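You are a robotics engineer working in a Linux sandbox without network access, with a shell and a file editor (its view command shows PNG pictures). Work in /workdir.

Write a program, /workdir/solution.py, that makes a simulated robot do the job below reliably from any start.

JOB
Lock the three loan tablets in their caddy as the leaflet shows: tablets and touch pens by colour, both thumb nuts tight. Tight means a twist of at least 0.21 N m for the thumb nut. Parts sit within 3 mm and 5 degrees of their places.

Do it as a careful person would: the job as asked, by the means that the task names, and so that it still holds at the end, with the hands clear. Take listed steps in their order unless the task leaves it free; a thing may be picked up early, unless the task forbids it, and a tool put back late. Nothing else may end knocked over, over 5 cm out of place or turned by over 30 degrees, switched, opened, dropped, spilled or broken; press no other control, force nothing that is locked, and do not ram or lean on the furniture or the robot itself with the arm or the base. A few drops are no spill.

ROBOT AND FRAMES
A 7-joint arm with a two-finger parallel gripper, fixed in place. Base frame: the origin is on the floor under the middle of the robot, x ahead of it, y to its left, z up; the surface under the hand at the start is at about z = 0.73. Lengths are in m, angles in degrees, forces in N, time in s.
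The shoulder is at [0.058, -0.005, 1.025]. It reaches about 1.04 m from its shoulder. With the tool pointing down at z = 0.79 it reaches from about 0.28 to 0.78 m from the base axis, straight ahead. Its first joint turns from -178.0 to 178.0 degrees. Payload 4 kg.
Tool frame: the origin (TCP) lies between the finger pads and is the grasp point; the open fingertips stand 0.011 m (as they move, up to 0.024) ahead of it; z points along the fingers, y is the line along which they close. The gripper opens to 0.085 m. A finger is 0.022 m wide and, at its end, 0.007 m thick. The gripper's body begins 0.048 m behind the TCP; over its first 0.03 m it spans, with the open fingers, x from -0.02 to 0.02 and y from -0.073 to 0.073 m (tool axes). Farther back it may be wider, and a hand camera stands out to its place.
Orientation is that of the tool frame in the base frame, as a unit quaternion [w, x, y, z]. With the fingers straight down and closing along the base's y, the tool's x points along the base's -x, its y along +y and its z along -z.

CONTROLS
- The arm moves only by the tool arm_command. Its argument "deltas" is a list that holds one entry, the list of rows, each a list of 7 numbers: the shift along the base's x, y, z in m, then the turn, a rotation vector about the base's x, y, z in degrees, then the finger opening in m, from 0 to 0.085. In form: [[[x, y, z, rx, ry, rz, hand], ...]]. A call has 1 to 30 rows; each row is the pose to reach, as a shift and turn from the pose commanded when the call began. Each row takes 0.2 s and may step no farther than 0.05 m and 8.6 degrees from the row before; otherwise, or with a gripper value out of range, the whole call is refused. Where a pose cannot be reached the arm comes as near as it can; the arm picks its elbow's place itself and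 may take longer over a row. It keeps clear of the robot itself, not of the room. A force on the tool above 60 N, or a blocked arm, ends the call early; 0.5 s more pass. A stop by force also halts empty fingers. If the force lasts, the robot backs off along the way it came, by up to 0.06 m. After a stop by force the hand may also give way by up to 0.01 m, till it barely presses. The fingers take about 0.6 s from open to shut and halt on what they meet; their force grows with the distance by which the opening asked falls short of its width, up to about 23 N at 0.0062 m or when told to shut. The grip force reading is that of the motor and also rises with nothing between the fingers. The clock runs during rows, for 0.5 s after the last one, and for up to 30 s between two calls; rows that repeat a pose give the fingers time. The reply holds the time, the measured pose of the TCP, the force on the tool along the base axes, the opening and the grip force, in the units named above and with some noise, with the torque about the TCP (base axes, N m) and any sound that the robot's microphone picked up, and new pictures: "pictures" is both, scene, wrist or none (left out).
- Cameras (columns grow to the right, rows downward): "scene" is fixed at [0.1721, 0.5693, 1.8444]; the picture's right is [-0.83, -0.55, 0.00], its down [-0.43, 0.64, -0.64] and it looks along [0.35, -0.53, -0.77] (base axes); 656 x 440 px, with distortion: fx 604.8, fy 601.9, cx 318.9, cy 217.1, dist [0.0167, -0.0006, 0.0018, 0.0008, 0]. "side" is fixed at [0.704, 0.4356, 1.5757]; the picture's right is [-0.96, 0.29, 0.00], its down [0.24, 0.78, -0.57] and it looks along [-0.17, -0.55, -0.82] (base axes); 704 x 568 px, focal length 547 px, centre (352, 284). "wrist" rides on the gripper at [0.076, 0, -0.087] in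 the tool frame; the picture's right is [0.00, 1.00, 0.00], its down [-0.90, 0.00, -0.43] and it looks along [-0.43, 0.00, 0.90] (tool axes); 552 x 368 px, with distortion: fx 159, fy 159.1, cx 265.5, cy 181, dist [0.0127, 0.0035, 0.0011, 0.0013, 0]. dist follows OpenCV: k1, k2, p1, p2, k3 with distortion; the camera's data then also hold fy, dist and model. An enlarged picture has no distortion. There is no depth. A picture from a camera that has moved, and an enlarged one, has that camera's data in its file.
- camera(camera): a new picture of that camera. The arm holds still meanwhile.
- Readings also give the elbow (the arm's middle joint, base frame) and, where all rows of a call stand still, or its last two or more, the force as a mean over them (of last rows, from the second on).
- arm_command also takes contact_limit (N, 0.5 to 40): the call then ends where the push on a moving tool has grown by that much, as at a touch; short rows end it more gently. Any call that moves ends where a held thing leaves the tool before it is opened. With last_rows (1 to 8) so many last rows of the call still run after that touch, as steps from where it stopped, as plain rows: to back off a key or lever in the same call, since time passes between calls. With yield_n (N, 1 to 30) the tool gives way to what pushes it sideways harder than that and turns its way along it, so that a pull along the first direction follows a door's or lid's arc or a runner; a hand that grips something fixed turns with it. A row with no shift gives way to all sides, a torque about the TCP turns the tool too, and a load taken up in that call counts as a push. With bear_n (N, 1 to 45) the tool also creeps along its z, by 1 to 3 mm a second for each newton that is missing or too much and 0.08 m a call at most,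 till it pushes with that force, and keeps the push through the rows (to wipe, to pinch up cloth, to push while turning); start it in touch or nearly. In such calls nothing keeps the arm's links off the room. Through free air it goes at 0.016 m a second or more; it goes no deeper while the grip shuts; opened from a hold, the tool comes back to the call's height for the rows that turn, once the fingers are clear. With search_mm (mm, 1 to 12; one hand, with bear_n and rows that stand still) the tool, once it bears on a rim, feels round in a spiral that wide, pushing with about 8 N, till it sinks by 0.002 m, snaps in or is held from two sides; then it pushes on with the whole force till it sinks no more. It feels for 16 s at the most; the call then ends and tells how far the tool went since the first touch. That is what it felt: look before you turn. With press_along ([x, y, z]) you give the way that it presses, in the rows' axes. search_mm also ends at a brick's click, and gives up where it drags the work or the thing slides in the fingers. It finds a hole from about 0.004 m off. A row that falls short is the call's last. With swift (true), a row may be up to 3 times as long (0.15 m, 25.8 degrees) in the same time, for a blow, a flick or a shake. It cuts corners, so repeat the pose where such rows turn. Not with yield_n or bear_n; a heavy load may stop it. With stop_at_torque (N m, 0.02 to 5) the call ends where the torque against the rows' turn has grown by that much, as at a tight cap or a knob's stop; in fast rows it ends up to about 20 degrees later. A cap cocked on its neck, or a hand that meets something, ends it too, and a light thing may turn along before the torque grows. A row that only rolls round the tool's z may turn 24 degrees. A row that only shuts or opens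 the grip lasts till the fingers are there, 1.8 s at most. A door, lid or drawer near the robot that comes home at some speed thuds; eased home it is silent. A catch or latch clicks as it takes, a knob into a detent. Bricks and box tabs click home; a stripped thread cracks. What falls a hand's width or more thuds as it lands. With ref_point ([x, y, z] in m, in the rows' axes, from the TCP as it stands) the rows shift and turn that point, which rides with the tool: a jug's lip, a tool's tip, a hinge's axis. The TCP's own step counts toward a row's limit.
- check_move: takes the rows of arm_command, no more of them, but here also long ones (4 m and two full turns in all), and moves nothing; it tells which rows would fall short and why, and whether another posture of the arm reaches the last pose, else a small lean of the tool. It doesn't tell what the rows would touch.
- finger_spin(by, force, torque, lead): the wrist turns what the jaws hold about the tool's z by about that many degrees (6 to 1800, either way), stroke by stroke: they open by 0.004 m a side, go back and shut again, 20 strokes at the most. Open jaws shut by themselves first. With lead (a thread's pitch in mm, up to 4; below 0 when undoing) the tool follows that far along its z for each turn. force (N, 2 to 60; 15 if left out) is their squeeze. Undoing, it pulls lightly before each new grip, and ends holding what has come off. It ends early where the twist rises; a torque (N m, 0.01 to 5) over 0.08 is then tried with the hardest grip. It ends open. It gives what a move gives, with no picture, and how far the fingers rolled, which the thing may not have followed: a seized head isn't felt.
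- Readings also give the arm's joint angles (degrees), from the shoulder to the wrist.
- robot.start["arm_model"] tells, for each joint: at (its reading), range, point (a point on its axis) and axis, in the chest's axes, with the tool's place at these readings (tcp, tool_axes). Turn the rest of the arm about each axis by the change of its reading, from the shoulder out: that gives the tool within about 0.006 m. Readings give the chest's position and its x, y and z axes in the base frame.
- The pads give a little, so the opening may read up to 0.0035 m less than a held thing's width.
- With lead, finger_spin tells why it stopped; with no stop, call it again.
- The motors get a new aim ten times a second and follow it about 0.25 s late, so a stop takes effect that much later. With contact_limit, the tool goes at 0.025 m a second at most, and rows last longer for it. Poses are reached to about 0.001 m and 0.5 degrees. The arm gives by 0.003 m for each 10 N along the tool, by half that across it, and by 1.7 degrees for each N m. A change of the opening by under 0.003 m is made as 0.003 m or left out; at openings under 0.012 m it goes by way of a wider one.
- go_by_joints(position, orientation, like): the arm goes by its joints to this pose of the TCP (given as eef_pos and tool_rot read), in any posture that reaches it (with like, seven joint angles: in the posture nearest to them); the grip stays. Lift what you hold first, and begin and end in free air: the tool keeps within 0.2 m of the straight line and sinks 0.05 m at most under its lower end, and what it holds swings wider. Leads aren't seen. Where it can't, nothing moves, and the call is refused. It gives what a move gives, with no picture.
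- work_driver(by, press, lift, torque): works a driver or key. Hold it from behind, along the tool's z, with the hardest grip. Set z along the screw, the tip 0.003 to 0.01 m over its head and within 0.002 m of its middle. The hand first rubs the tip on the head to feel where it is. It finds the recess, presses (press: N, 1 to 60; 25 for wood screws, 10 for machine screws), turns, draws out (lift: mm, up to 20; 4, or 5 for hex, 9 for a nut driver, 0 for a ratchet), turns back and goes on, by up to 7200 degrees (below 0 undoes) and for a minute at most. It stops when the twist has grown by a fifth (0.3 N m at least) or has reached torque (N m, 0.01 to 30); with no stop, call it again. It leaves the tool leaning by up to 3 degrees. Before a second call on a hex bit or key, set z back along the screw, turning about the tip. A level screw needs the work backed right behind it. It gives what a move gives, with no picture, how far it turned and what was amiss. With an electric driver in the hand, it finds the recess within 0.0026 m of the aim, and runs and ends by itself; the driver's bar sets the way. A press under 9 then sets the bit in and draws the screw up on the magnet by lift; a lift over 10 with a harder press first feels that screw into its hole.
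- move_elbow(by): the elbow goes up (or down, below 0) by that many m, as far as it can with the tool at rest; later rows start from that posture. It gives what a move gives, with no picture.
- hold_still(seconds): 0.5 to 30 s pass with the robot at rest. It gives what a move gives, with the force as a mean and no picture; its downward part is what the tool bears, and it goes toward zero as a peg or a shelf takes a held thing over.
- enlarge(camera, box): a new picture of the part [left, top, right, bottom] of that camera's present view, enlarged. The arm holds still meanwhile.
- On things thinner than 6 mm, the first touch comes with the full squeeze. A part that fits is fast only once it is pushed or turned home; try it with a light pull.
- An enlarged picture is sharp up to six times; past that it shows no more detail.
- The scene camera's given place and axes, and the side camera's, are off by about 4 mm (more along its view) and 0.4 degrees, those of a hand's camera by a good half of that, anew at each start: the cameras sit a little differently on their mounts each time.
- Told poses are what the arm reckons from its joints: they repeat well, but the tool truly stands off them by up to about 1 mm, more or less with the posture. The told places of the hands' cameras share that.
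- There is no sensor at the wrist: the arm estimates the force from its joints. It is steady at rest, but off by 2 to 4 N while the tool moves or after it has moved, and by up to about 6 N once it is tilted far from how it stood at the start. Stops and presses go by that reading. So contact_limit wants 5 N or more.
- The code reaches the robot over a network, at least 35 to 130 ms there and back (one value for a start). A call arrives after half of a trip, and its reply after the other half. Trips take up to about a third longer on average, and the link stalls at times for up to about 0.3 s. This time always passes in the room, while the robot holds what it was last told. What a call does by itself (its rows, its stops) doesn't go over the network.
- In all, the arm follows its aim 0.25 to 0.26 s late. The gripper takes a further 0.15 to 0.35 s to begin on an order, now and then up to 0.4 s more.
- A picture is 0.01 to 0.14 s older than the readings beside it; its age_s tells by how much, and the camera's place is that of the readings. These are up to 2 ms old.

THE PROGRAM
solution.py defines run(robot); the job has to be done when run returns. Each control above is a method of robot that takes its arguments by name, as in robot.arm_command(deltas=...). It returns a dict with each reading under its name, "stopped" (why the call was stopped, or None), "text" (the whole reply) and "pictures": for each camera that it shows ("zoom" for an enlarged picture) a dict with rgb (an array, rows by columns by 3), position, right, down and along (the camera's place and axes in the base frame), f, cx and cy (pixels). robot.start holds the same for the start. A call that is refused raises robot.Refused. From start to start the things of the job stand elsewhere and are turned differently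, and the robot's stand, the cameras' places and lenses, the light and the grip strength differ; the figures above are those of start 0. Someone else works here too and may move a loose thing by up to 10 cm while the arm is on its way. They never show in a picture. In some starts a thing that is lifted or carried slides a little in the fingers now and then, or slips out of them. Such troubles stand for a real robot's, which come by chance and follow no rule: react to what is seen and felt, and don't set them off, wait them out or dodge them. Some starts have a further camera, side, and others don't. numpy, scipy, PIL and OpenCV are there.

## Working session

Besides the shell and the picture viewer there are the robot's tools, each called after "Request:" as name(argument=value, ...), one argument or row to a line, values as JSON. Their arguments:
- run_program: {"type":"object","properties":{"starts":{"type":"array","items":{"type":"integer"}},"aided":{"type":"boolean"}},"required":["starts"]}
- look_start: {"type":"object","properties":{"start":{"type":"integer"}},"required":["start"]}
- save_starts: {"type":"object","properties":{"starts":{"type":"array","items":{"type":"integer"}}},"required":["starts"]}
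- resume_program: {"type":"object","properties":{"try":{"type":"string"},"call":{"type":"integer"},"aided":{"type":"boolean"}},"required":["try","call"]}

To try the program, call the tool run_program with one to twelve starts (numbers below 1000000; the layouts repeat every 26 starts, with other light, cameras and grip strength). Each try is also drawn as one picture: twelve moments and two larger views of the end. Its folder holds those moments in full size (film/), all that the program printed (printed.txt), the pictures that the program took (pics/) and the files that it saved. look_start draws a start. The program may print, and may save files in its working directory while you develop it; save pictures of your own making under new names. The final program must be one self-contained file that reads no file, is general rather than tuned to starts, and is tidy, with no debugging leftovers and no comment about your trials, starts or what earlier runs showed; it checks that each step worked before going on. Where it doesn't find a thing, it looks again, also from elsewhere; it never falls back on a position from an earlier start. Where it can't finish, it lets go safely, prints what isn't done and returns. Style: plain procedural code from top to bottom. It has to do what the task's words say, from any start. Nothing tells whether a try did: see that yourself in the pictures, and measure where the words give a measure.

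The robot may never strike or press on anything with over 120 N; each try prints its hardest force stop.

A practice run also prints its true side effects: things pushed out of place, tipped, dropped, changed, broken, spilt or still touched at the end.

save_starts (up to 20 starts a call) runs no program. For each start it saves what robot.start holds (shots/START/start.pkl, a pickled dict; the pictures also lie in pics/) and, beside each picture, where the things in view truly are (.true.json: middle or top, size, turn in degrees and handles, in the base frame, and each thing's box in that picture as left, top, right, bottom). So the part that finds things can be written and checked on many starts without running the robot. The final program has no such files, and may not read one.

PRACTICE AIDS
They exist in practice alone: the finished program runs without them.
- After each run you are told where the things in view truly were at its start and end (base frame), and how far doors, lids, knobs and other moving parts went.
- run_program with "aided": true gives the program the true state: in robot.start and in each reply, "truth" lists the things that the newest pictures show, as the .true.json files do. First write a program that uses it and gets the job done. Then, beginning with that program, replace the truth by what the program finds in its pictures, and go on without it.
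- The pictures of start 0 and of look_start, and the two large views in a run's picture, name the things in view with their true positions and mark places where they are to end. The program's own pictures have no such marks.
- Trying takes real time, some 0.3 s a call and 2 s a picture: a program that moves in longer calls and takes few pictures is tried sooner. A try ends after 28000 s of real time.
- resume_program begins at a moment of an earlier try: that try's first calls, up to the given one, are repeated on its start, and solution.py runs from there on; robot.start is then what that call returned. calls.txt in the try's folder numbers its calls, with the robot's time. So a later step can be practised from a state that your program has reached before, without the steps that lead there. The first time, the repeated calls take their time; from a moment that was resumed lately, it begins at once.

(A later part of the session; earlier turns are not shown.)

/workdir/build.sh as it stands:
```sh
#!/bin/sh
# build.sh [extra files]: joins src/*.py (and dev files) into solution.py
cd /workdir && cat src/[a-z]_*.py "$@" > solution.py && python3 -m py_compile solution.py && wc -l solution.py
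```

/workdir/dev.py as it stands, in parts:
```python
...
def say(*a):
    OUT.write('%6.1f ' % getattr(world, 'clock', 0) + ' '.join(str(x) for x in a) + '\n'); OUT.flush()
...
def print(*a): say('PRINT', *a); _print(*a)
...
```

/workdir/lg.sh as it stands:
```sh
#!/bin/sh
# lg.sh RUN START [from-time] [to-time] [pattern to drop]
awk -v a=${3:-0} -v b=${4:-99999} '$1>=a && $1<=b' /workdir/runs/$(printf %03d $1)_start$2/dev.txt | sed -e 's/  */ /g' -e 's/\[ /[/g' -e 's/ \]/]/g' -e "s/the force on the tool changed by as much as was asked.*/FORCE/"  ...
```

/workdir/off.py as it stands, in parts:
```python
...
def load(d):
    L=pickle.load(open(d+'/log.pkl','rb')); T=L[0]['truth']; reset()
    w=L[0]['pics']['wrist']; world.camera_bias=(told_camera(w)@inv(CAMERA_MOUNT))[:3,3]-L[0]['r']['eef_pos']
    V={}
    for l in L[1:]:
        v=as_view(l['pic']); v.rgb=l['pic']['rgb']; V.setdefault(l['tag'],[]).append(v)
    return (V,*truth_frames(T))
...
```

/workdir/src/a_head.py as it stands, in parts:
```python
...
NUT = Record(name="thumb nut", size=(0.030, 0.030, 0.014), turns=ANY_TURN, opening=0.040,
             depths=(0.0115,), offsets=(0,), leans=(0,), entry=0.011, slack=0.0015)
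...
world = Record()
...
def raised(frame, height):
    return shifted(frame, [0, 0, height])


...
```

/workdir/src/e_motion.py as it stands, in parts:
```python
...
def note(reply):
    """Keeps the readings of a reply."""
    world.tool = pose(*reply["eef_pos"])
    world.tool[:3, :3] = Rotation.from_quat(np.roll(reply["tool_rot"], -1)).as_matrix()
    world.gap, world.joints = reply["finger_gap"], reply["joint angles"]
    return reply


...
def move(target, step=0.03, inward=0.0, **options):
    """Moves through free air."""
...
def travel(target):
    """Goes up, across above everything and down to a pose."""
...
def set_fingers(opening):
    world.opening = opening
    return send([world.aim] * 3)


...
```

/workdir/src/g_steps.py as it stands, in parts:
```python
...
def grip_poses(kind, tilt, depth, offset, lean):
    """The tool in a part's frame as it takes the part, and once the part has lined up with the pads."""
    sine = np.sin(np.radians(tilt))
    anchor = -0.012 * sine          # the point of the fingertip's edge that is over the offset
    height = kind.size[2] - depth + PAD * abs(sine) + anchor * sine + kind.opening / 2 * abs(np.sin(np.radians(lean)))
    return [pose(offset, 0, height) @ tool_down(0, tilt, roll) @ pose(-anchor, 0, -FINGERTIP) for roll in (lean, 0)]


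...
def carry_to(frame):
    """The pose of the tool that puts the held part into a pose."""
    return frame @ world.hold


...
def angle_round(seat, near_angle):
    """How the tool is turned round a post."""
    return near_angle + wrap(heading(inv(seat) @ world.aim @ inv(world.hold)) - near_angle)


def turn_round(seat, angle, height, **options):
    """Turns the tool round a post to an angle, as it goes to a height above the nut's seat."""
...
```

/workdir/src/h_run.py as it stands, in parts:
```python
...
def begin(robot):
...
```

```bash
cd /workdir; cat runs/025_start*/printed.txt; sh lg.sh 25 0 | grep -n "INSTALL\|SLID\|SQUARED\|release\|PRINT\|BEARS\|stroke\|PUT\|SOUND\|slot_in\|spot" | cut -d: -f2- | cut -c1-170
```

```text
 12.7 v0 spot base 0.95
 46.2 v0 spot rack True
 57.9 INSTALL divider None [0. -60.] call 19
 83.1 SLID #29 divider ['install', 'lift', 'move'] z 1007 TRUE [-1.7 -0.1 -0.8] tilt 7 [-1.7, -0.6, -1.1] 0.004
 113.7 slot_in True left 1.1
 113.7 before release TRUE [-0.7 0.2 0.1] tilt 1
 119.4 after release TRUE [-0.7 0.2 -0.9] tilt 0
 121.5 INSTALL divider None [0. 60.] call 44
 179.3 slot_in True left 0.2
 179.3 before release TRUE [-0.5 0.2 0.1] tilt 0
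 185.0 after release TRUE [-0.5 0.2 -0.9] tilt 0
 187.0 INSTALL divider None [0. -20.] call 69
 239.9 slot_in True left 0.1
 239.9 before release TRUE [-0.4 0.1 0.1] tilt 0
 245.7 after release TRUE [-1.4 0.1 -0.9] tilt 0
 247.5 INSTALL divider None [0. 20.] call 93
 279.0 SLID #104 divider ['insert', 'travel', 'move'] z 1006 TRUE [-1. 0. -7.] tilt 3 [-0.3, 1.5, -1.0] 0.004
 283.8 SLID #107 divider ['insert_plate', 'slot_in', 'move'] z 860 TRUE [-1.7 0.7 -6.5] tilt 1 [-0.1, 0.7, -1.5] 0.004
 298.5 SLID #110 divider ['insert_plate', 'slot_in', 'push'] z 830 TRUE [-1. 0.7 -6.8] tilt 2 [-0.7, 1.4, 3.6] 0.004
 300.6 slot_in True left 5.5
 310.7 SLID #114 divider ['insert_plate', 'square_up', 'lower'] z 847 TRUE [-0.1 0.4 -6.6] tilt 0 [-0.9, 0.9, 1.0] 0.004
 312.4 SLID #115 divider ['insert_plate', 'square_up', 'set_fingers'] z 847 TRUE [-0.1 -1.6 -5.7] tilt 3 [-0.6, 1.0, 0.8] 0.012
 314.2 SLID #116 divider ['insert_plate', 'square_up', 'move'] z 840 TRUE [-0.8 -2.2 1.4] tilt 2 [-1.3, 1.3, 0.1] 0.012
 315.8 SLID #117 divider ['square_up', 'close_on', 'set_fingers'] z 840 TRUE [-0.4 -0. -1.] tilt 0 [-1.0, 1.0, 0.2] 0.004
 318.1 SQUARED [0.4 0. -0.2] TRUE [-0.4 -0.3 -0.1] tilt 0
 337.1 slot_in True left 0.6
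 337.1 before release TRUE [-1.1 0.1 0.1] tilt 0
 342.6 after release TRUE [-1.1 0.1 -0.9] tilt 0
 344.2 INSTALL tablet pink [0. 40.] call 130
 364.6 SLID #139 tablet ['install', 'lift', 'move'] z 903 TRUE [-1.7 -0.5 -0.3] tilt 1 [-0.4, 0.0, -5.6] 0.0072
 394.9 slot_in True left 0.5
 394.9 before release TRUE [-1.6 0. -0.4] tilt 0
 400.2 after release TRUE [-1.6 0. -0.4] tilt 0
 402.1 INSTALL tablet teal [0. 0.] call 154
 421.3 SLID #163 tablet ['install', 'lift', 'move'] z 902 TRUE [-2.2 -0.8 -0.6] tilt 1 [-0.8, 0.1, -4.3] 0.0072
 451.4 slot_in True left 0.5
 451.4 before release TRUE [-1.7 -0.1 -0.4] tilt 0
 456.8 after release TRUE [-1.7 -0.1 -0.4] tilt 0
 458.6 INSTALL tablet yellow [0. -40.] call 178
 509.7 slot_in True left 0.4
 509.7 before release TRUE [0.5 -0.1 -0.4] tilt 0
 515.0 after release TRUE [0.5 -0.1 -0.4] tilt 0
 516.9 INSTALL touch pen pink [-128. 40.] call 202
 570.4 before release TRUE [-0.8 0.5 -0.4] tilt 0
 576.1 after release TRUE [-2.8 -0.5 -0.4] tilt 3
 591.4 before release TRUE [-2.3 -0.8 -0.4] tilt 3
 597.1 after release TRUE [-0.3 -0.8 -0.4] tilt 0
 598.9 INSTALL touch pen teal [-128. 0.] call 240
 652.7 before release TRUE [0.2 0.2 -0.4] tilt 0
 658.5 after release TRUE [-0.8 0.2 -0.4] tilt 0
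 660.2 INSTALL touch pen yellow [-128. -40.] call 265
 700.9 SLID #281 touch pen ['insert_peg', 'work_down', 'move'] z 877 TRUE [-1.4 0.7 -1.9] tilt 0 [-0.6, 0.2, -1.2] 0.0088
 729.1 before release TRUE [-0.9 0.1 -0.4] tilt 0
 736.5 after release TRUE [-0.9 -0.9 -0.4] tilt 0
 738.2 v0 spot sleeve [(0.56, [738, 178]), (0.41, [471, 413]), (0.33, [416, 245]), (0.31, [427, 188])]
 748.1 v0 spot sleeve [(0.41, [471, 413]), (0.33, [416, 245]), (0.31, [427, 188]), (0.31, [621, 193])]
 753.8 v63 spot sleeve [(0.51, [601, 287]), (0.37, [471, 414]), (0.36, [426, -195]), (0.35, [440, 202])]
 759.7 v64 spot sleeve []
 764.5 v65 spot sleeve [(0.46, [862, 429]), (0.46, [409, 224]), (0.45, [453, 514]), (0.35, [414, 262])]
 774.5 v66 spot sleeve [(0.56, [482, -548]), (0.49, [591, -512]), (0.49, [549, -456]), (0.43, [722, -632])]
 780.1 v67 spot sleeve [(0.48, [551, -531]), (0.31, [487, -496]), (0.29, [487, -566]), (0.0, [595, -459])]
 790.7 v68 spot sleeve [(0.45, [204, -106]), (0.44, [180, -204]), (0.43, [205, 176]), (0.42, [205, 106])]
 799.7 v69 spot sleeve [(0.49, [437, 531]), (0.45, [437, 449]), (0.44, [334, 638]), (0.44, [468, 526])]
 816.6 v70 spot sleeve [(0.5, [533, -467]), (0.49, [466, -558]), (0.47, [533, -580]), (0.4, [-134, -700])]
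 829.9 v71 spot sleeve [(0.83, [473, 442]), (0.45, [408, 226]), (0.43, [408, 264]), (0.42, [199, 236])]
 835.9 v72 spot sleeve [(0.59, [471, 403]), (0.48, [463, 525]), (0.34, [480, 480]), (0.31, [484, 451])]
 850.4 v73 spot sleeve [(0.43, [-43, -481]), (0.4, [189, -205]), (0.35, [-19, -223]), (0.25, [194, -135])]
 861.0 v74 spot sleeve [(0.57, [744, 222]), (0.39, [771, -231]), (0.28, [509, 508]), (0.26, [488, 555])]
 865.9 v74 spot lock bar [(1.0, [652, -159]), (0.65, [669, -156]), (0.4, [706, -150]), (0.37, [710, -149])]
 873.0 v74 spot thumb nut []
 873.0 v73 spot thumb nut [(1.0, [445, -104]), (1.0, [428, -192]), (0.0, [627, -462]), (0.0, [645, -490])]
 876.9 v74 spot thumb nut []
 876.9 v73 spot thumb nut [(1.0, [428, -192]), (0.0, [627, -462]), (0.0, [645, -490]), (0.0, [679, -544])]
 879.3 INSTALL sleeve None [0. -88.] call 338
 936.3 before release TRUE [-0.6 0.3 -0.4] tilt 0
 941.4 after release TRUE [-0.6 0.3 -0.4] tilt 0
 943.9 INSTALL sleeve None [0. 88.] call 364
1018.7 before release TRUE [-0.7 -0. -0.4] tilt 0
1024.2 after release TRUE [-0.7 -0. -0.4] tilt 0
1026.3 INSTALL lock bar None [0. 0.] call 392
1043.8 SLID #401 lock bar ['install', 'lift', 'move'] z 792 TRUE [-1. 0.1 -0.3] tilt 1 [-0.9, 0.5, -3.0] 0.0244
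1047.3 SLID #402 lock bar ['install', 'lift', 'move'] z 949 TRUE [-0.6 0.1 -2.5] tilt 3 [0.6, 0.8, -3.7] 0.024
1076.1 SLID #411 lock bar ['insert_peg', 'work_down', 'lower'] z 905 TRUE [-1.6 -0.2 -2.3] tilt 1 [-2.4, 2.7, 4.4] 0.024
1083.8 before release TRUE [1.3 0.3 -0.4] tilt 1
1090.5 after release TRUE [1.3 0.3 -0.4] tilt 0
1095.5 INSTALL thumb nut None [0. -88.] call 420
1138.4 stroke [25, -80]
1393.1 BEARS 0.030 TRUE [-1. -0.2 6.6] tilt 0
1420.3 BEARS 0.020 TRUE [-1. -0.2 6.6] tilt 0
1448.3 BEARS -0.002 TRUE [-1. -0.2 6.6] tilt 0
1498.1 BEARS 0.023 TRUE [-1. -0.2 6.6] tilt 0
1546.0 BEARS 0.139 TRUE [-1. -0.2 6.6] tilt 0
1575.7 BEARS 0.349 TRUE [-1. -0.2 6.6] tilt 0
1575.7 before release TRUE [-1. -0.2 6.6] tilt 0
1579.8 after release TRUE [-2. -0.2 -0.4] tilt 0
1581.7 INSTALL thumb nut None [0. 88.] call 628
1622.3 stroke [95, -65]
1888.7 BEARS 0.008 TRUE [-1.4 -0.6 6.6] tilt 0
1922.9 BEARS 0.078 TRUE [-1.4 -0.6 6.6] tilt 0
1956.6 BEARS 0.058 TRUE [-1.4 -0.6 6.6] tilt 0
2014.5 BEARS 0.080 TRUE [-1.4 -0.6 6.6] tilt 0
2071.0 BEARS 0.289 TRUE [-1.4 -0.6 6.6] tilt 0
2071.0 before release TRUE [-1.4 -0.6 6.6] tilt 0
2075.2 after release TRUE [-0.4 0.4 -0.4] tilt 0
```

View /workdir/runs/025_start0/film.png

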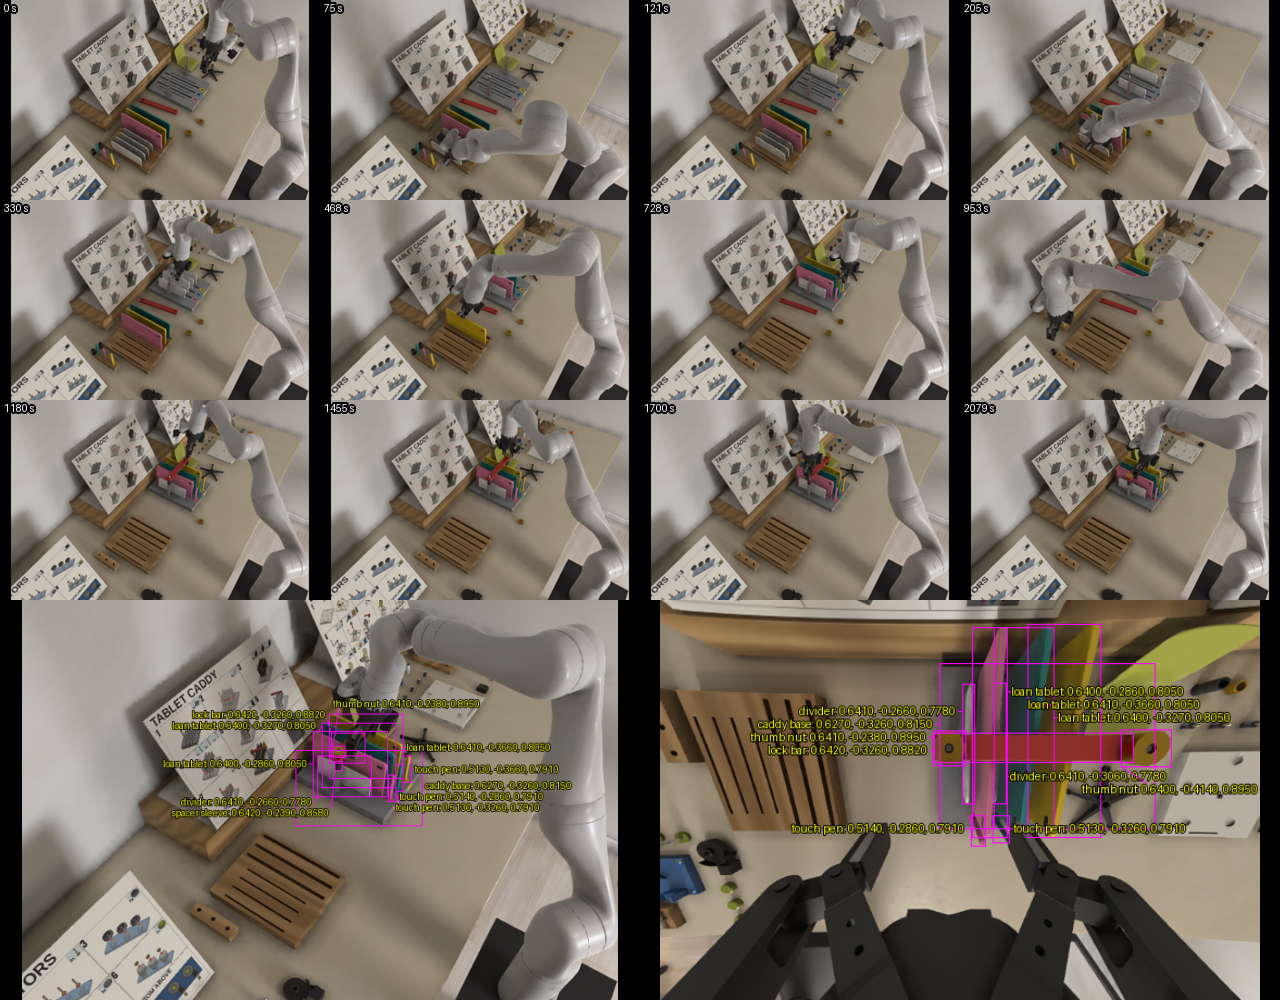

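```bash
cd /workdir; sh lg.sh 25 0 1095 1580 | cut -c1-130 | awk '/twist/{printf "%s@%s/%s ", $3,$5,$7; next} {print}'; echo; sh lg.sh 25 0 1850 2080 | cut -c1-130 | awk '/twist/{printf "%s@%s/%s ", $3,$5,$7; next} {print}'
```

```text
1095.5 v92 base [0.5 0.6 -0.1 0.] 0.92
1095.5 v93 lock bar [0.6 -0.6 0. -0.] 0.80 TRUE [0.1 1.5 -0.4] tilt 0
1095.5 INSTALL thumb nut None [0. -88.] call 420
1100.6 v94 thumb nut [-0. -0.4 0. 0.] 1.00 TRUE [-0.3 0.8 -0.4] tilt 0
1100.6 grip (8, 0.0115, 0, 0) 345 0 ease 3.8 cpu 0.3
1106.4 v95 thumb nut [-0.3 0.1 0. 0.] 0.93 TRUE [0. 0.7 -0.4] tilt 0
1112.3 taken gap 0.0296 hold [0.1 0. 0.2] F 23.0 call 428
1125.9 v96 base [-0. -0.1 -0. -0.] 0.95
1125.9 held TRUE [-0.2 -0.1 0.] tilt 1 q [-41.4, 60.9, -17.7, 26.7, 11.0, 86.6, 33.8]
1130.6 lowered, left 0.5 [-0.3 -0.3] F [-0.4, 0.5, 0.2] call 435
1137.2 wiggled, left 0.1 True [0.0, 0.2, -0.3]
1138.4 lowered, left 0.6 [-0.7 -0.2] F [-2.0, -0.1, 0.1] call 437
1138.4 stroke [25, -80]
1143.0 turned to -80 h 6.7 None [-6.3, -0.9, 1.1] 0.0292 TRUE [-1. -0.2 6.6] tilt 0
1158.4 turned to -80 h 6.4 None [-0.7, -2.9, -0.7] 0.03 TRUE [-1. -0.2 6.6] tilt 0
1172.7 turned to -80 h 6.0 None [-0.5, -2.7, -1.4] 0.0292 TRUE [-1. -0.2 6.6] tilt 0
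1187.0 turned to -80 h 5.6 None [-0.1, -2.8, -2.5] 0.03 TRUE [-1. -0.2 6.6] tilt 0
1201.3 turned to -80 h 5.3 None [1.5, -1.6, -1.9] 0.0292 TRUE [-1. -0.2 6.6] tilt 0
1215.8 turned to -80 h 4.9 None [0.8, -1.7, -1.3] 0.03 TRUE [-1. -0.2 6.6] tilt 0
1230.2 turned to -80 h 4.5 None [0.1, -3.2, -0.1] 0.0292 TRUE [-1. -0.2 6.6] tilt 0
1244.4 turned to -80 h 4.2 None [-2.0, -1.7, -2.1] 0.03 TRUE [-1. -0.2 6.6] tilt 0
1259.2 turned to -80 h 3.8 None [0.0, -2.0, -2.0] 0.0292 TRUE [-1. -0.2 6.6] tilt 0
1273.5 turned to -80 h 3.4 None [-1.2, -1.9, -1.9] 0.03 TRUE [-1. -0.2 6.6] tilt 0
1287.6 turned to -80 h 3.1 None [0.3, -2.0, 0.3] 0.0288 TRUE [-1. -0.2 6.6] tilt 0
1301.9 turned to -80 h 2.7 None [-0.5, -2.5, -1.7] 0.03 TRUE [-1. -0.2 6.6] tilt 0
1316.2 turned to -80 h 2.3 None [-0.4, -3.7, -1.1] 0.0288 TRUE [-1. -0.2 6.6] tilt 0
1330.3 turned to -80 h 2.0 None [-0.5, -2.5, -2.2] 0.03 TRUE [-1. -0.2 6.6] tilt 0
1344.6 turned to -80 h 1.6 None [-1.5, -2.3, -2.4] 0.0288 TRUE [-1. -0.2 6.6] tilt 0
1358.9 turned to -80 h 1.3 None [-0.6, -3.1, 0.0] 0.03 TRUE [-1. -0.2 6.6] tilt 0
1373.4 turned to -80 h 0.9 None [1.2, -2.3, -2.4] 0.0288 TRUE [-1. -0.2 6.6] tilt 0
0.080@25/0.03 0.099@22/0.03 0.109@19/0.03 0.046@16/0.03 -0.011@16/0.04 1393.1 BEARS 0.030 TRUE [-1. -0.2 6.6] tilt 0
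1399.9 turned to -80 h 0.6 None [-5.4, -0.4, -0.7] 0.03 TRUE [-1. -0.2 6.6] tilt 0
-0.011@25/0.0292 0.010@22/0.0292 -0.050@19/0.0292 0.020@16/0.0292 -0.000@16/0.0404 1420.3 BEARS 0.020 TRUE [-1. -0.2 6.6] tilt 0
1427.1 turned to -80 h 0.2 None [1.9, -0.8, -0.5] 0.0288 TRUE [-1. -0.2 6.6] tilt 0
-0.001@25/0.03 0.029@22/0.03 -0.081@19/0.03 -0.031@16/0.03 0.030@16/0.04 1448.3 BEARS -0.002 TRUE [-1. -0.2 6.6] tilt 0
1455.2 turned to -80 h 0.0 None [0.4, -2.6, -1.8] 0.03 TRUE [-1. -0.2 6.6] tilt 0
-0.059@25/0.0292 -0.072@22/0.0292 0.090@19/0.0292 0.009@16/0.0292 0.009@13/0.0292 0.048@10/0.0292 -0.034@7/0.0292 -0.104@4/0.0292 -0.103@1/0.0292 -0.082@-2/0.0292 -0.008@-5/0.0292 0.035@-8/0.0292 0.103@-11/0.0288 0.080@-11/0.0404 1498.1 BEARS 0.023 TRUE [-1. -0.2 6.6] tilt 0
1504.1 turned to -80 h 0.0 None [1.6, -3.6, -7.8] 0.0292 TRUE [-1. -0.2 6.6] tilt 0
-0.140@25/0.03 0.159@22/0.0296 0.049@19/0.0296 -0.052@16/0.0292 0.119@13/0.0288 0.178@10/0.0292 0.099@7/0.0296 0.158@4/0.0296 0.119@1/0.03 0.029@-2/0.03 -0.000@-5/0.03 0.101@-8/0.0296 0.014@-11/0.0296 0.040@-11/0.0396 1546.0 BEARS 0.139 TRUE [-1. -0.2 6.6] tilt 0
1553.6 turned to -80 h 0.0 None [-2.7, -3.5, -0.1] 0.0296 TRUE [-1. -0.2 6.6] tilt 0
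-0.119@25/0.0296 -0.110@22/0.0296 -0.029@19/0.0292 0.070@16/0.0292 0.277@13/0.0296 -0.072@13/0.0396 1575.7 BEARS 0.349 TRUE [-1. -0.2 6.6] tilt 0
1575.7 before release TRUE [-1. -0.2 6.6] tilt 0
1579.8 after release TRUE [-2. -0.2 -0.4] tilt 0

1865.6 turned to -65 h 0.6 None [-4.3, -0.2, -0.5] 0.03 TRUE [-1.4 -0.6 6.6] tilt 0
-0.067@95/0.0292 -0.096@92/0.0292 -0.076@89/0.0292 -0.059@86/0.0292 -0.131@86/0.0404 1888.7 BEARS 0.008 TRUE [-1.4 -0.6 6.6] tilt 0
1899.0 turned to -65 h 0.1 None [-4.7, 0.5, -0.6] 0.0292 TRUE [-1.4 -0.6 6.6] tilt 0
-0.101@95/0.0296 -0.020@92/0.0296 -0.091@89/0.0296 -0.181@86/0.0296 -0.098@86/0.04 1922.9 BEARS 0.078 TRUE [-1.4 -0.6 6.6] tilt 0
1933.2 turned to -65 h 0.0 None [-0.5, 0.3, -1.9] 0.0292 TRUE [-1.4 -0.6 6.6] tilt 0
-0.150@95/0.03 -0.140@92/0.03 -0.130@89/0.03 -0.050@86/0.03 -0.108@86/0.04 1956.6 BEARS 0.058 TRUE [-1.4 -0.6 6.6] tilt 0
1968.5 turned to -65 h 0.0 None [-1.4, 1.0, -2.5] 0.0288 TRUE [-1.4 -0.6 6.6] tilt 0
-0.050@95/0.0296 -0.150@92/0.0296 -0.170@89/0.0292 0.051@86/0.0292 0.060@83/0.0292 0.031@80/0.0292 -0.030@77/0.0296 -0.139@74/0.03 -0.069@71/0.03 -0.070@68/0.03 -0.040@65/0.03 -0.209@62/0.0296 -0.120@59/0.0296 -0.020@59/0.0396 2014.5 BEARS 0.080 TRUE [-1.4 -0.6 6.6] tilt 0
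2024.5 turned to -65 h 0.0 None [0.9, 0.4, -0.8] 0.0292 TRUE [-1.4 -0.6 6.6] tilt 0
-0.169@95/0.03 -0.020@92/0.0296 -0.170@89/0.0296 -0.269@86/0.0292 0.120@83/0.0288 0.021@80/0.0292 0.110@77/0.0296 0.111@74/0.0296 -0.049@71/0.03 0.040@68/0.03 -0.019@65/0.03 0.039@62/0.03 -0.201@59/0.0296 -0.190@59/0.04 2071.0 BEARS 0.289 TRUE [-1.4 -0.6 6.6] tilt 0
2071.0 before release TRUE [-1.4 -0.6 6.6] tilt 0
2075.2 after release TRUE [-0.4 0.4 -0.4] tilt 0
2078.8 v102 base [0.4 0.1 -0.4 -0.4] 0.96
2078.8 v103 thumb nut [-0. -0.3 0. 0.] 0.92 TRUE [-1.3 0.6 -0.4] tilt 0
2078.8 END
```

```bash
cd /workdir; for s in 3 5; do echo "== $s"; sh lg.sh 25 $s | grep "INSTALL [sl]\|SLID\|SQUARED\|release.*tilt [1-9]\|PRINT\|BEARS\|stroke\|PUT\|SOUND\|slot_in.*left [1-9]\|spot" | grep -v "square_up" | cut -c1-150; done
```

```text
== 3
 13.3 v0 spot base 0.99
 43.3 v0 spot rack True
 94.2 SLID #34 divider ['insert_plate', 'slot_in', 'lower'] z 846 TRUE [-1.7 -0.3 -0.8] tilt 2 [-0.2, 0.7, -0.8] 0.0041
 238.8 after release TRUE [1.5 0.5 0.1] tilt 2
 328.3 SLID #126 tablet ['install', 'lift', 'move'] z 902 TRUE [3.3 -0. -0.4] tilt 0 [0.6, 0.0, -4.8] 0.0072
 363.8 before release TRUE [0.1 0.6 0.6] tilt 1
 399.9 SLID #153 tablet ['install', 'lift', 'move'] z 901 TRUE [2.8 -0.1 -5.] tilt 0 [-0.2, -0.1, -3.7] 0.0072
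 435.1 slot_in True left 4.8
 454.0 SQUARED [0.8 0. -0.1] TRUE [1.6 -0.1 -0.5] tilt 0
 742.2 v0 spot sleeve [(0.57, [490, -271]), (0.55, [441, 294]), (0.5, [597, -306]), (0.49, [556, -250])]
 748.2 v59 spot sleeve [(0.38, [519, -314]), (0.37, [488, -290]), (0.0, [557, -275]), (0.0, [475, -383])]
 757.2 v0 spot sleeve [(0.57, [490, -271]), (0.5, [597, -306]), (0.49, [556, -250]), (0.46, [489, -342])]
 766.8 v61 spot sleeve [(0.36, [488, -290]), (0.33, [519, -314]), (0.0, [556, -273]), (0.0, [476, -383])]
 776.5 v62 spot sleeve [(0.56, [478, 633]), (0.47, [454, 620]), (0.47, [476, 740]), (0.42, [478, 714])]
 784.1 v63 spot sleeve [(0.5, [472, 601]), (0.31, [485, 676]), (0.27, [459, 651]), (0.26, [435, 646])]
 796.7 v64 spot sleeve [(0.81, [744, 308]), (0.5, [490, -271]), (0.48, [598, -306]), (0.46, [489, -342])]
 804.2 v64 spot lock bar [(1.0, [459, 58]), (0.36, [320, 51]), (0.35, [463, 54]), (0.13, [492, 58])]
 810.6 v64 spot thumb nut [(1.0, [588, 129]), (0.44, [766, -111])]
 813.7 v64 spot thumb nut [(0.44, [766, -111])]
 813.7 v62 spot thumb nut []
 813.7 v0 spot thumb nut [(0.38, [752, 273])]
 818.6 v68 spot thumb nut []
 822.9 v69 spot thumb nut [(0.45, [766, -111])]
 831.0 v70 spot thumb nut []
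 842.3 v71 spot thumb nut [(0.24, [487, -794])]
 846.8 v72 spot thumb nut [(1.0, [318, 69])]
 850.8 INSTALL sleeve None [0. -88.] call 321
 912.5 INSTALL sleeve None [0. 88.] call 346
 979.6 INSTALL lock bar None [0. 0.] call 372
1073.5 stroke [290, 130]
1358.8 BEARS -0.021 TRUE [0.6 -0.1 6.6] tilt 0
1411.5 BEARS 0.137 TRUE [0.6 -0.1 6.6] tilt 0
1440.9 BEARS 0.055 TRUE [0.6 -0.1 6.6] tilt 0
1461.1 BEARS 0.011 TRUE [0.6 -0.1 6.6] tilt 0
1490.4 BEARS 0.439 TRUE [0.6 -0.1 6.6] tilt 0
1542.6 stroke [275, 115]
1808.5 BEARS 0.013 TRUE [1. -0.3 6.6] tilt 0
1864.5 BEARS 0.331 TRUE [1. -0.3 6.6] tilt 0
== 5
 10.6 v0 spot base 0.93
 43.8 v0 spot rack True
 383.7 SLID #150 tablet ['install', 'lift', 'move'] z 900 TRUE [-1.4 -0.4 1.3] tilt 0 [-0.4, 0.9, -4.3] 0.0072
 535.2 before release TRUE [0.4 -0.5 0.3] tilt 1
 667.6 v0 spot sleeve [(0.5, [536, -391]), (0.49, [604, -297]), (0.48, [469, 156]), (0.47, [419, 175])]
 674.4 v58 spot sleeve [(0.57, [468, 157]), (0.55, [469, 432]), (0.53, [604, -297]), (0.5, [536, -390])]
 680.9 v58 spot sleeve [(0.55, [469, 432]), (0.53, [604, -297]), (0.5, [536, -390]), (0.47, [417, 174])]
 687.7 v60 spot sleeve [(0.5, [406, 475]), (0.47, [467, 382]), (0.4, [498, 392]), (0.39, [463, 410])]
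 699.3 v61 spot sleeve [(0.51, [604, -374]), (0.45, [543, -338]), (0.43, [609, -315]), (0.0, [691, -407])]
 699.3 v0 spot sleeve [(0.5, [536, -391]), (0.49, [604, -297]), (0.47, [419, 175]), (0.46, [537, -318])]
 707.2 v62 spot sleeve [(0.57, [537, -318]), (0.5, [536, -391]), (0.44, [604, -297]), (0.43, [490, 352])]
 714.5 v63 spot sleeve [(0.35, [537, -338]), (0.0, [607, -322]), (0.0, [529, -428]), (0.0, [539, -410])]
 725.3 v64 spot sleeve [(0.53, [525, 667]), (0.46, [562, 613]), (0.45, [530, 575]), (0.44, [343, 534])]
 734.7 v65 spot sleeve [(0.5, [431, 685]), (0.41, [566, 623]), (0.4, [478, 709]), (0.38, [534, 603])]
 754.8 v66 spot sleeve [(0.53, [710, -520]), (0.53, [613, -623]), (0.52, [711, -650]), (0.51, [757, -580])]
 762.8 v67 spot sleeve [(0.48, [723, -495]), (0.46, [723, -575]), (0.43, [775, -490]), (0.33, [719, -530])]
 767.7 v68 spot sleeve [(0.4, [576, -658]), (0.39, [654, -658]), (0.31, [626, -656]), (0.26, [661, -582])]
 772.2 v69 spot sleeve [(0.53, [722, -666]), (0.5, [721, -583]), (0.43, [721, -624]), (0.37, [644, -659])]
 799.1 v70 spot sleeve [(0.46, [459, 414]), (0.45, [383, 784]), (0.4, [306, 786]), (0.39, [518, 586])]
 810.1 v71 spot sleeve [(0.55, [609, 112]), (0.47, [533, -317]), (0.44, [599, -295]), (0.42, [416, 175])]
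 815.8 v72 spot sleeve [(0.27, [611, 89]), (0.0, [512, 122])]
 827.9 v73 spot sleeve [(0.47, [-51, -403]), (0.45, [-113, -505]), (0.44, [229, -636]), (0.42, [579, -440])]
 841.9 v74 spot sleeve [(0.52, [246, 157]), (0.49, [417, 178]), (0.44, [341, 539]), (0.43, [435, 370])]
 847.2 v75 spot sleeve [(0.41, [199, 146]), (0.4, [233, 140]), (0.3, [234, 91]), (0.27, [213, 170])]
 857.0 v76 spot sleeve [(0.4, [562, 332]), (0.4, [663, 438]), (0.4, [451, 497]), (0.37, [505, 299])]
 868.4 v77 spot sleeve [(0.52, [191, -268]), (0.52, [416, 176]), (0.46, [295, 52]), (0.45, [588, -317])]
 875.4 v78 spot sleeve [(0.37, [139, -253]), (0.36, [191, -224]), (0.36, [227, -239]), (0.31, [112, -249])]
 885.1 v77 spot lock bar [(1.0, [632, -14]), (0.57, [688, 27]), (0.49, [618, -15]), (0.48, [608, -16])]
 891.2 v77 spot thumb nut [(1.0, [540, 70])]
 894.0 v77 spot thumb nut []
 894.0 v76 spot thumb nut [(0.74, [617, 90]), (0.0, [348, 21]), (0.0, [504, 59]), (0.0, [426, 39])]
 896.4 INSTALL sleeve None [0. -88.] call 327
 955.2 INSTALL sleeve None [0. 88.] call 352
1024.5 INSTALL lock bar None [0. 0.] call 378
1120.7 stroke [95, -65]
1390.6 BEARS -0.071 TRUE [0.5 -0.7 7.3] tilt 0
1448.1 BEARS 0.210 TRUE [0.5 -0.7 7.3] tilt 0
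1482.2 BEARS -0.018 TRUE [0.5 -0.7 7.3] tilt 0
1519.5 BEARS 0.351 TRUE [0.5 -0.7 7.3] tilt 0
1575.1 stroke [110, -50]
1870.9 BEARS 0.151 TRUE [0.3 -0.2 7.3] tilt 0
1902.5 BEARS -0.030 TRUE [0.3 -0.2 7.3] tilt 0
1960.3 BEARS 0.268 TRUE [0.3 -0.2 7.3] tilt 0
```

```bash
cd /workdir; cat > rs.py <<'EOF'

# ---- resuming from a logged state (development only)
def resume_state(robot, folder, call):
    begin(robot)
    entry = [l for l in pickle.load(open('/workdir/runs/%s/log.pkl' % folder, 'rb')) if l['call'] <= call][-1]
    world.eye, world.base, world.rack, world.table = [entry[k] for k in ('eye', 'base', 'rack', 'table')]
    for p, (ps, st) in zip(world.parts, entry['parts']): p.pose, p.seated = ps, st
    world.truth = entry['truth']
EOF
cat > x.py <<'EOF'
def _run(robot):
    resume_state(robot, '025_start0', 830)
    part = world.parts[-1]; seat = world.base @ part.seat
    def nut():
        t = min([t for t in world.reply['truth'] if t['name'] == 'thumb nut'], key=lambda t: norm(t['centre'] - seat[:3, 3]))
        return t
    def read(tag):
        r = note(world.robot.hold_still(seconds=0.6)); T = np.array(r['ft_torque'])
        say(tag, 'Tz %.2f tool %s F %s gap %.4f' % (T[2], np.round(T @ world.tool[:3, :3], 2).tolist(), r['ft_force'], world.gap), 'tool %.1f nut %s' % (angle_round(seat, 0), nut()['turn']))
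    for tilt in (0, 24):
        taking, hold = grip_poses(NUT, tilt, 0.0115, 0, 0)
        world.grip = Record(seat=0, start=0, hold=hold, taking=taking); world.hold = hold; world.opening = NUT.opening
        travel(carry_to(raised(seat, 0.03))); move(carry_to(seat), 0.004)
        say(nut())
        read('open'); set_fingers(0.0); read('shut')
        for a in range(4, 45, 4):
            turn_round(seat, a, 0); read('undo')
        set_fingers(NUT.opening); read('open'); set_fingers(0.0); read('shut')
        for a in range(41, -50, -3):
            turn_round(seat, a, 0); read('do')
        set_fingers(NUT.opening); read('open')
        move(raised(world.aim, 0.04))
EOF
python3 - <<'EOF'
import pickle
L=pickle.load(open('/workdir/runs/025_start0/log.pkl','rb'))
print([t for t in L[-1]['truth'] if 'nut' in t['name']])
EOF
sh build.sh dev.py rs.py x.py
```

```text
[{'name': 'thumb nut', 'centre': [0.641, -0.238, 0.895], 'size': [0.03, 0.03, 0.014], 'yaw': 127.0, 'tilt': 0, 'foot_top_z': [0.888, 0.902]}, {'name': 'thumb nut', 'centre': [0.64, -0.414, 0.895], 'size': [0.03, 0.03, 0.014], 'yaw': -147.0, 'tilt': 0, 'foot_top_z': [0.888, 0.902]}]
1461 solution.py
```

```bash
cd /workdir; sed -i "s/nut()\['turn'\]/nut()['yaw']/" x.py; sh build.sh dev.py rs.py x.py
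```

```text
1461 solution.py
```

Request:
resume_program(
  try="025_start0",
  call=830,
  aided=true,
)

```text
start 0: the program ran to its end; ended at 2090 s after 7 calls; force stops 0; side effects: caddy nut0 is still touched; picture: runs/026_start0/film.png
truly, at the start (base frame, m): caddy base middle [0.627, -0.327, 0.815], turned -90.0 degrees; loan tablet middle [0.605, -0.017, 0.803], turned -90.0 degrees; loan tablet middle [0.605, 0.015, 0.803], turned -90.0 degrees; loan tablet middle [0.605, 0.048, 0.803], turned -90.0 degrees; divider middle [0.605, 0.08, 0.776], turned -90.0 degrees; divider middle [0.605, 0.107, 0.776], turned -90.0 degrees; divider middle [0.605, 0.134, 0.776], turned -90.0 degrees; divider middle [0.605, 0.161, 0.776], turned -90.0 degrees; touch pen middle [0.63, 0.22, 0.789], turned -90.0 degrees; touch pen middle [0.67, 0.22, 0.789], turned -90.0 degrees; touch pen middle [0.71, 0.22, 0.789], turned -90.0 degrees; lock bar middle [0.652, -0.162, 0.736], turned 9.0 degrees; spacer sleeve middle [0.744, 0.222, 0.748], turned 137.0 degrees; spacer sleeve middle [0.739, 0.18, 0.748], turned -32.0 degrees; thumb nut middle [0.429, -0.193, 0.737], turned 105.0 degrees; thumb nut middle [0.445, -0.104, 0.737], turned -85.0 degrees
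truly, at the end (base frame, m): caddy base middle [0.627, -0.326, 0.815], turned -90.0 degrees; loan tablet middle [0.64, -0.327, 0.805], turned -90.0 degrees; loan tablet middle [0.641, -0.366, 0.805], turned -90.0 degrees; loan tablet middle [0.64, -0.286, 0.805], turned -90.0 degrees; divider middle [0.641, -0.306, 0.778], turned -90.0 degrees; divider middle [0.64, -0.347, 0.778], turned -90.0 degrees; divider middle [0.641, -0.266, 0.778], turned -90.0 degrees; divider middle [0.641, -0.386, 0.778], turned -90.0 degrees; touch pen middle [0.513, -0.366, 0.791], turned -103.0 degrees; touch pen middle [0.514, -0.286, 0.791], turned -119.0 degrees; touch pen middle [0.513, -0.326, 0.791], turned -105.0 degrees; lock bar middle [0.642, -0.326, 0.882], turned -90.0 degrees; spacer sleeve middle [0.642, -0.239, 0.858], turned -58.0 degrees; spacer sleeve middle [0.641, -0.414, 0.858], turned -94.0 degrees; thumb nut middle [0.641, -0.238, 0.895], turned 127.0 degrees; thumb nut middle [0.64, -0.414, 0.895], turned -147.0 degrees
; read('undo')
    ~~~~~~~~~~^^^^^^^^^^^^
  File "solution.py", line 1372, in outer
    if after: after(r, *a, **k)
              ~~~~~^^^^^^^^^^^^
  File "solution.py", line 1413, in <lambda>
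    spy('turn_round', lambda r, seat, angle, height, **k: say('   turned to %.0f h %.1f' % (angle_round(seat, angle), 1000 * height), r, world.reply['ft_force'], world.gap, true_off(NUT, seat)) if world.opening == 0 and abs(angle - stroke_end()) < 1 else None)
                                                                                                                                                                                                                                        ~~~~~~~~~~^^
  File "solution.py", line 1414, in stroke_end
    def stroke_end(): return world.ends[1]
                             ^^^^^^^^^^
AttributeError: 'types.SimpleNamespace' object has no attribute 'ends'
```

```bash
cd /workdir; sed -i "s/def stroke_end(): return world.ends\[1\]/def stroke_end(): return getattr(world, 'ends', (0, 999))[1]/" dev.py; sh build.sh dev.py rs.py x.py
```

```text
1461 solution.py
```

Request:
resume_program(
  try="025_start0",
  call=830,
  aided=true,
)

```text
start 0: the program ran to its end; ended at 2323 s after 195 calls; force stops 0; side effects: none; picture: runs/027_start0/film.png
truly, at the start (base frame, m): caddy base middle [0.627, -0.327, 0.815], turned -90.0 degrees; loan tablet middle [0.605, -0.017, 0.803], turned -90.0 degrees; loan tablet middle [0.605, 0.015, 0.803], turned -90.0 degrees; loan tablet middle [0.605, 0.048, 0.803], turned -90.0 degrees; divider middle [0.605, 0.08, 0.776], turned -90.0 degrees; divider middle [0.605, 0.107, 0.776], turned -90.0 degrees; divider middle [0.605, 0.134, 0.776], turned -90.0 degrees; divider middle [0.605, 0.161, 0.776], turned -90.0 degrees; touch pen middle [0.63, 0.22, 0.789], turned -90.0 degrees; touch pen middle [0.67, 0.22, 0.789], turned -90.0 degrees; touch pen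 middle [0.71, 0.22, 0.789], turned -90.0 degrees; lock bar middle [0.652, -0.162, 0.736], turned 9.0 degrees; spacer sleeve middle [0.744, 0.222, 0.748], turned 137.0 degrees; spacer sleeve middle [0.739, 0.18, 0.748], turned -32.0 degrees; thumb nut middle [0.429, -0.193, 0.737], turned 105.0 degrees; thumb nut middle [0.445, -0.104, 0.737], turned -85.0 degrees
truly, at the end (base frame, m): caddy base middle [0.627, -0.326, 0.815], turned -90.0 degrees; loan tablet middle [0.64, -0.327, 0.805], turned -90.0 degrees; loan tablet middle [0.641, -0.366, 0.805], turned -90.0 degrees; loan tablet middle [0.64, -0.286, 0.805], turned -90.0 degrees; divider middle [0.641, -0.306, 0.778], turned -90.0 degrees; divider middle [0.641, -0.266, 0.778], turned -90.0 degrees; touch pen middle [0.513, -0.366, 0.791], turned -103.0 degrees; touch pen middle [0.514, -0.286, 0.791], turned -119.0 degrees; touch pen middle [0.513, -0.326, 0.791], turned -105.0 degrees; lock bar middle [0.642, -0.326, 0.882], turned -90.0 degrees; spacer sleeve middle [0.642, -0.239, 0.858], turned -58.0 degrees; spacer sleeve middle [0.641, -0.414, 0.858], turned -94.0 degrees; thumb nut middle [0.641, -0.238, 0.895], turned 126.0 degrees; thumb nut middle [0.641, -0.414, 0.895], turned -147.0 degrees; leaflet middle [0.879, -0.15, 0.943], turned -90.0 degrees; model seat middle [0.699, -0.52, 0.779], turned -90.0 degrees
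```

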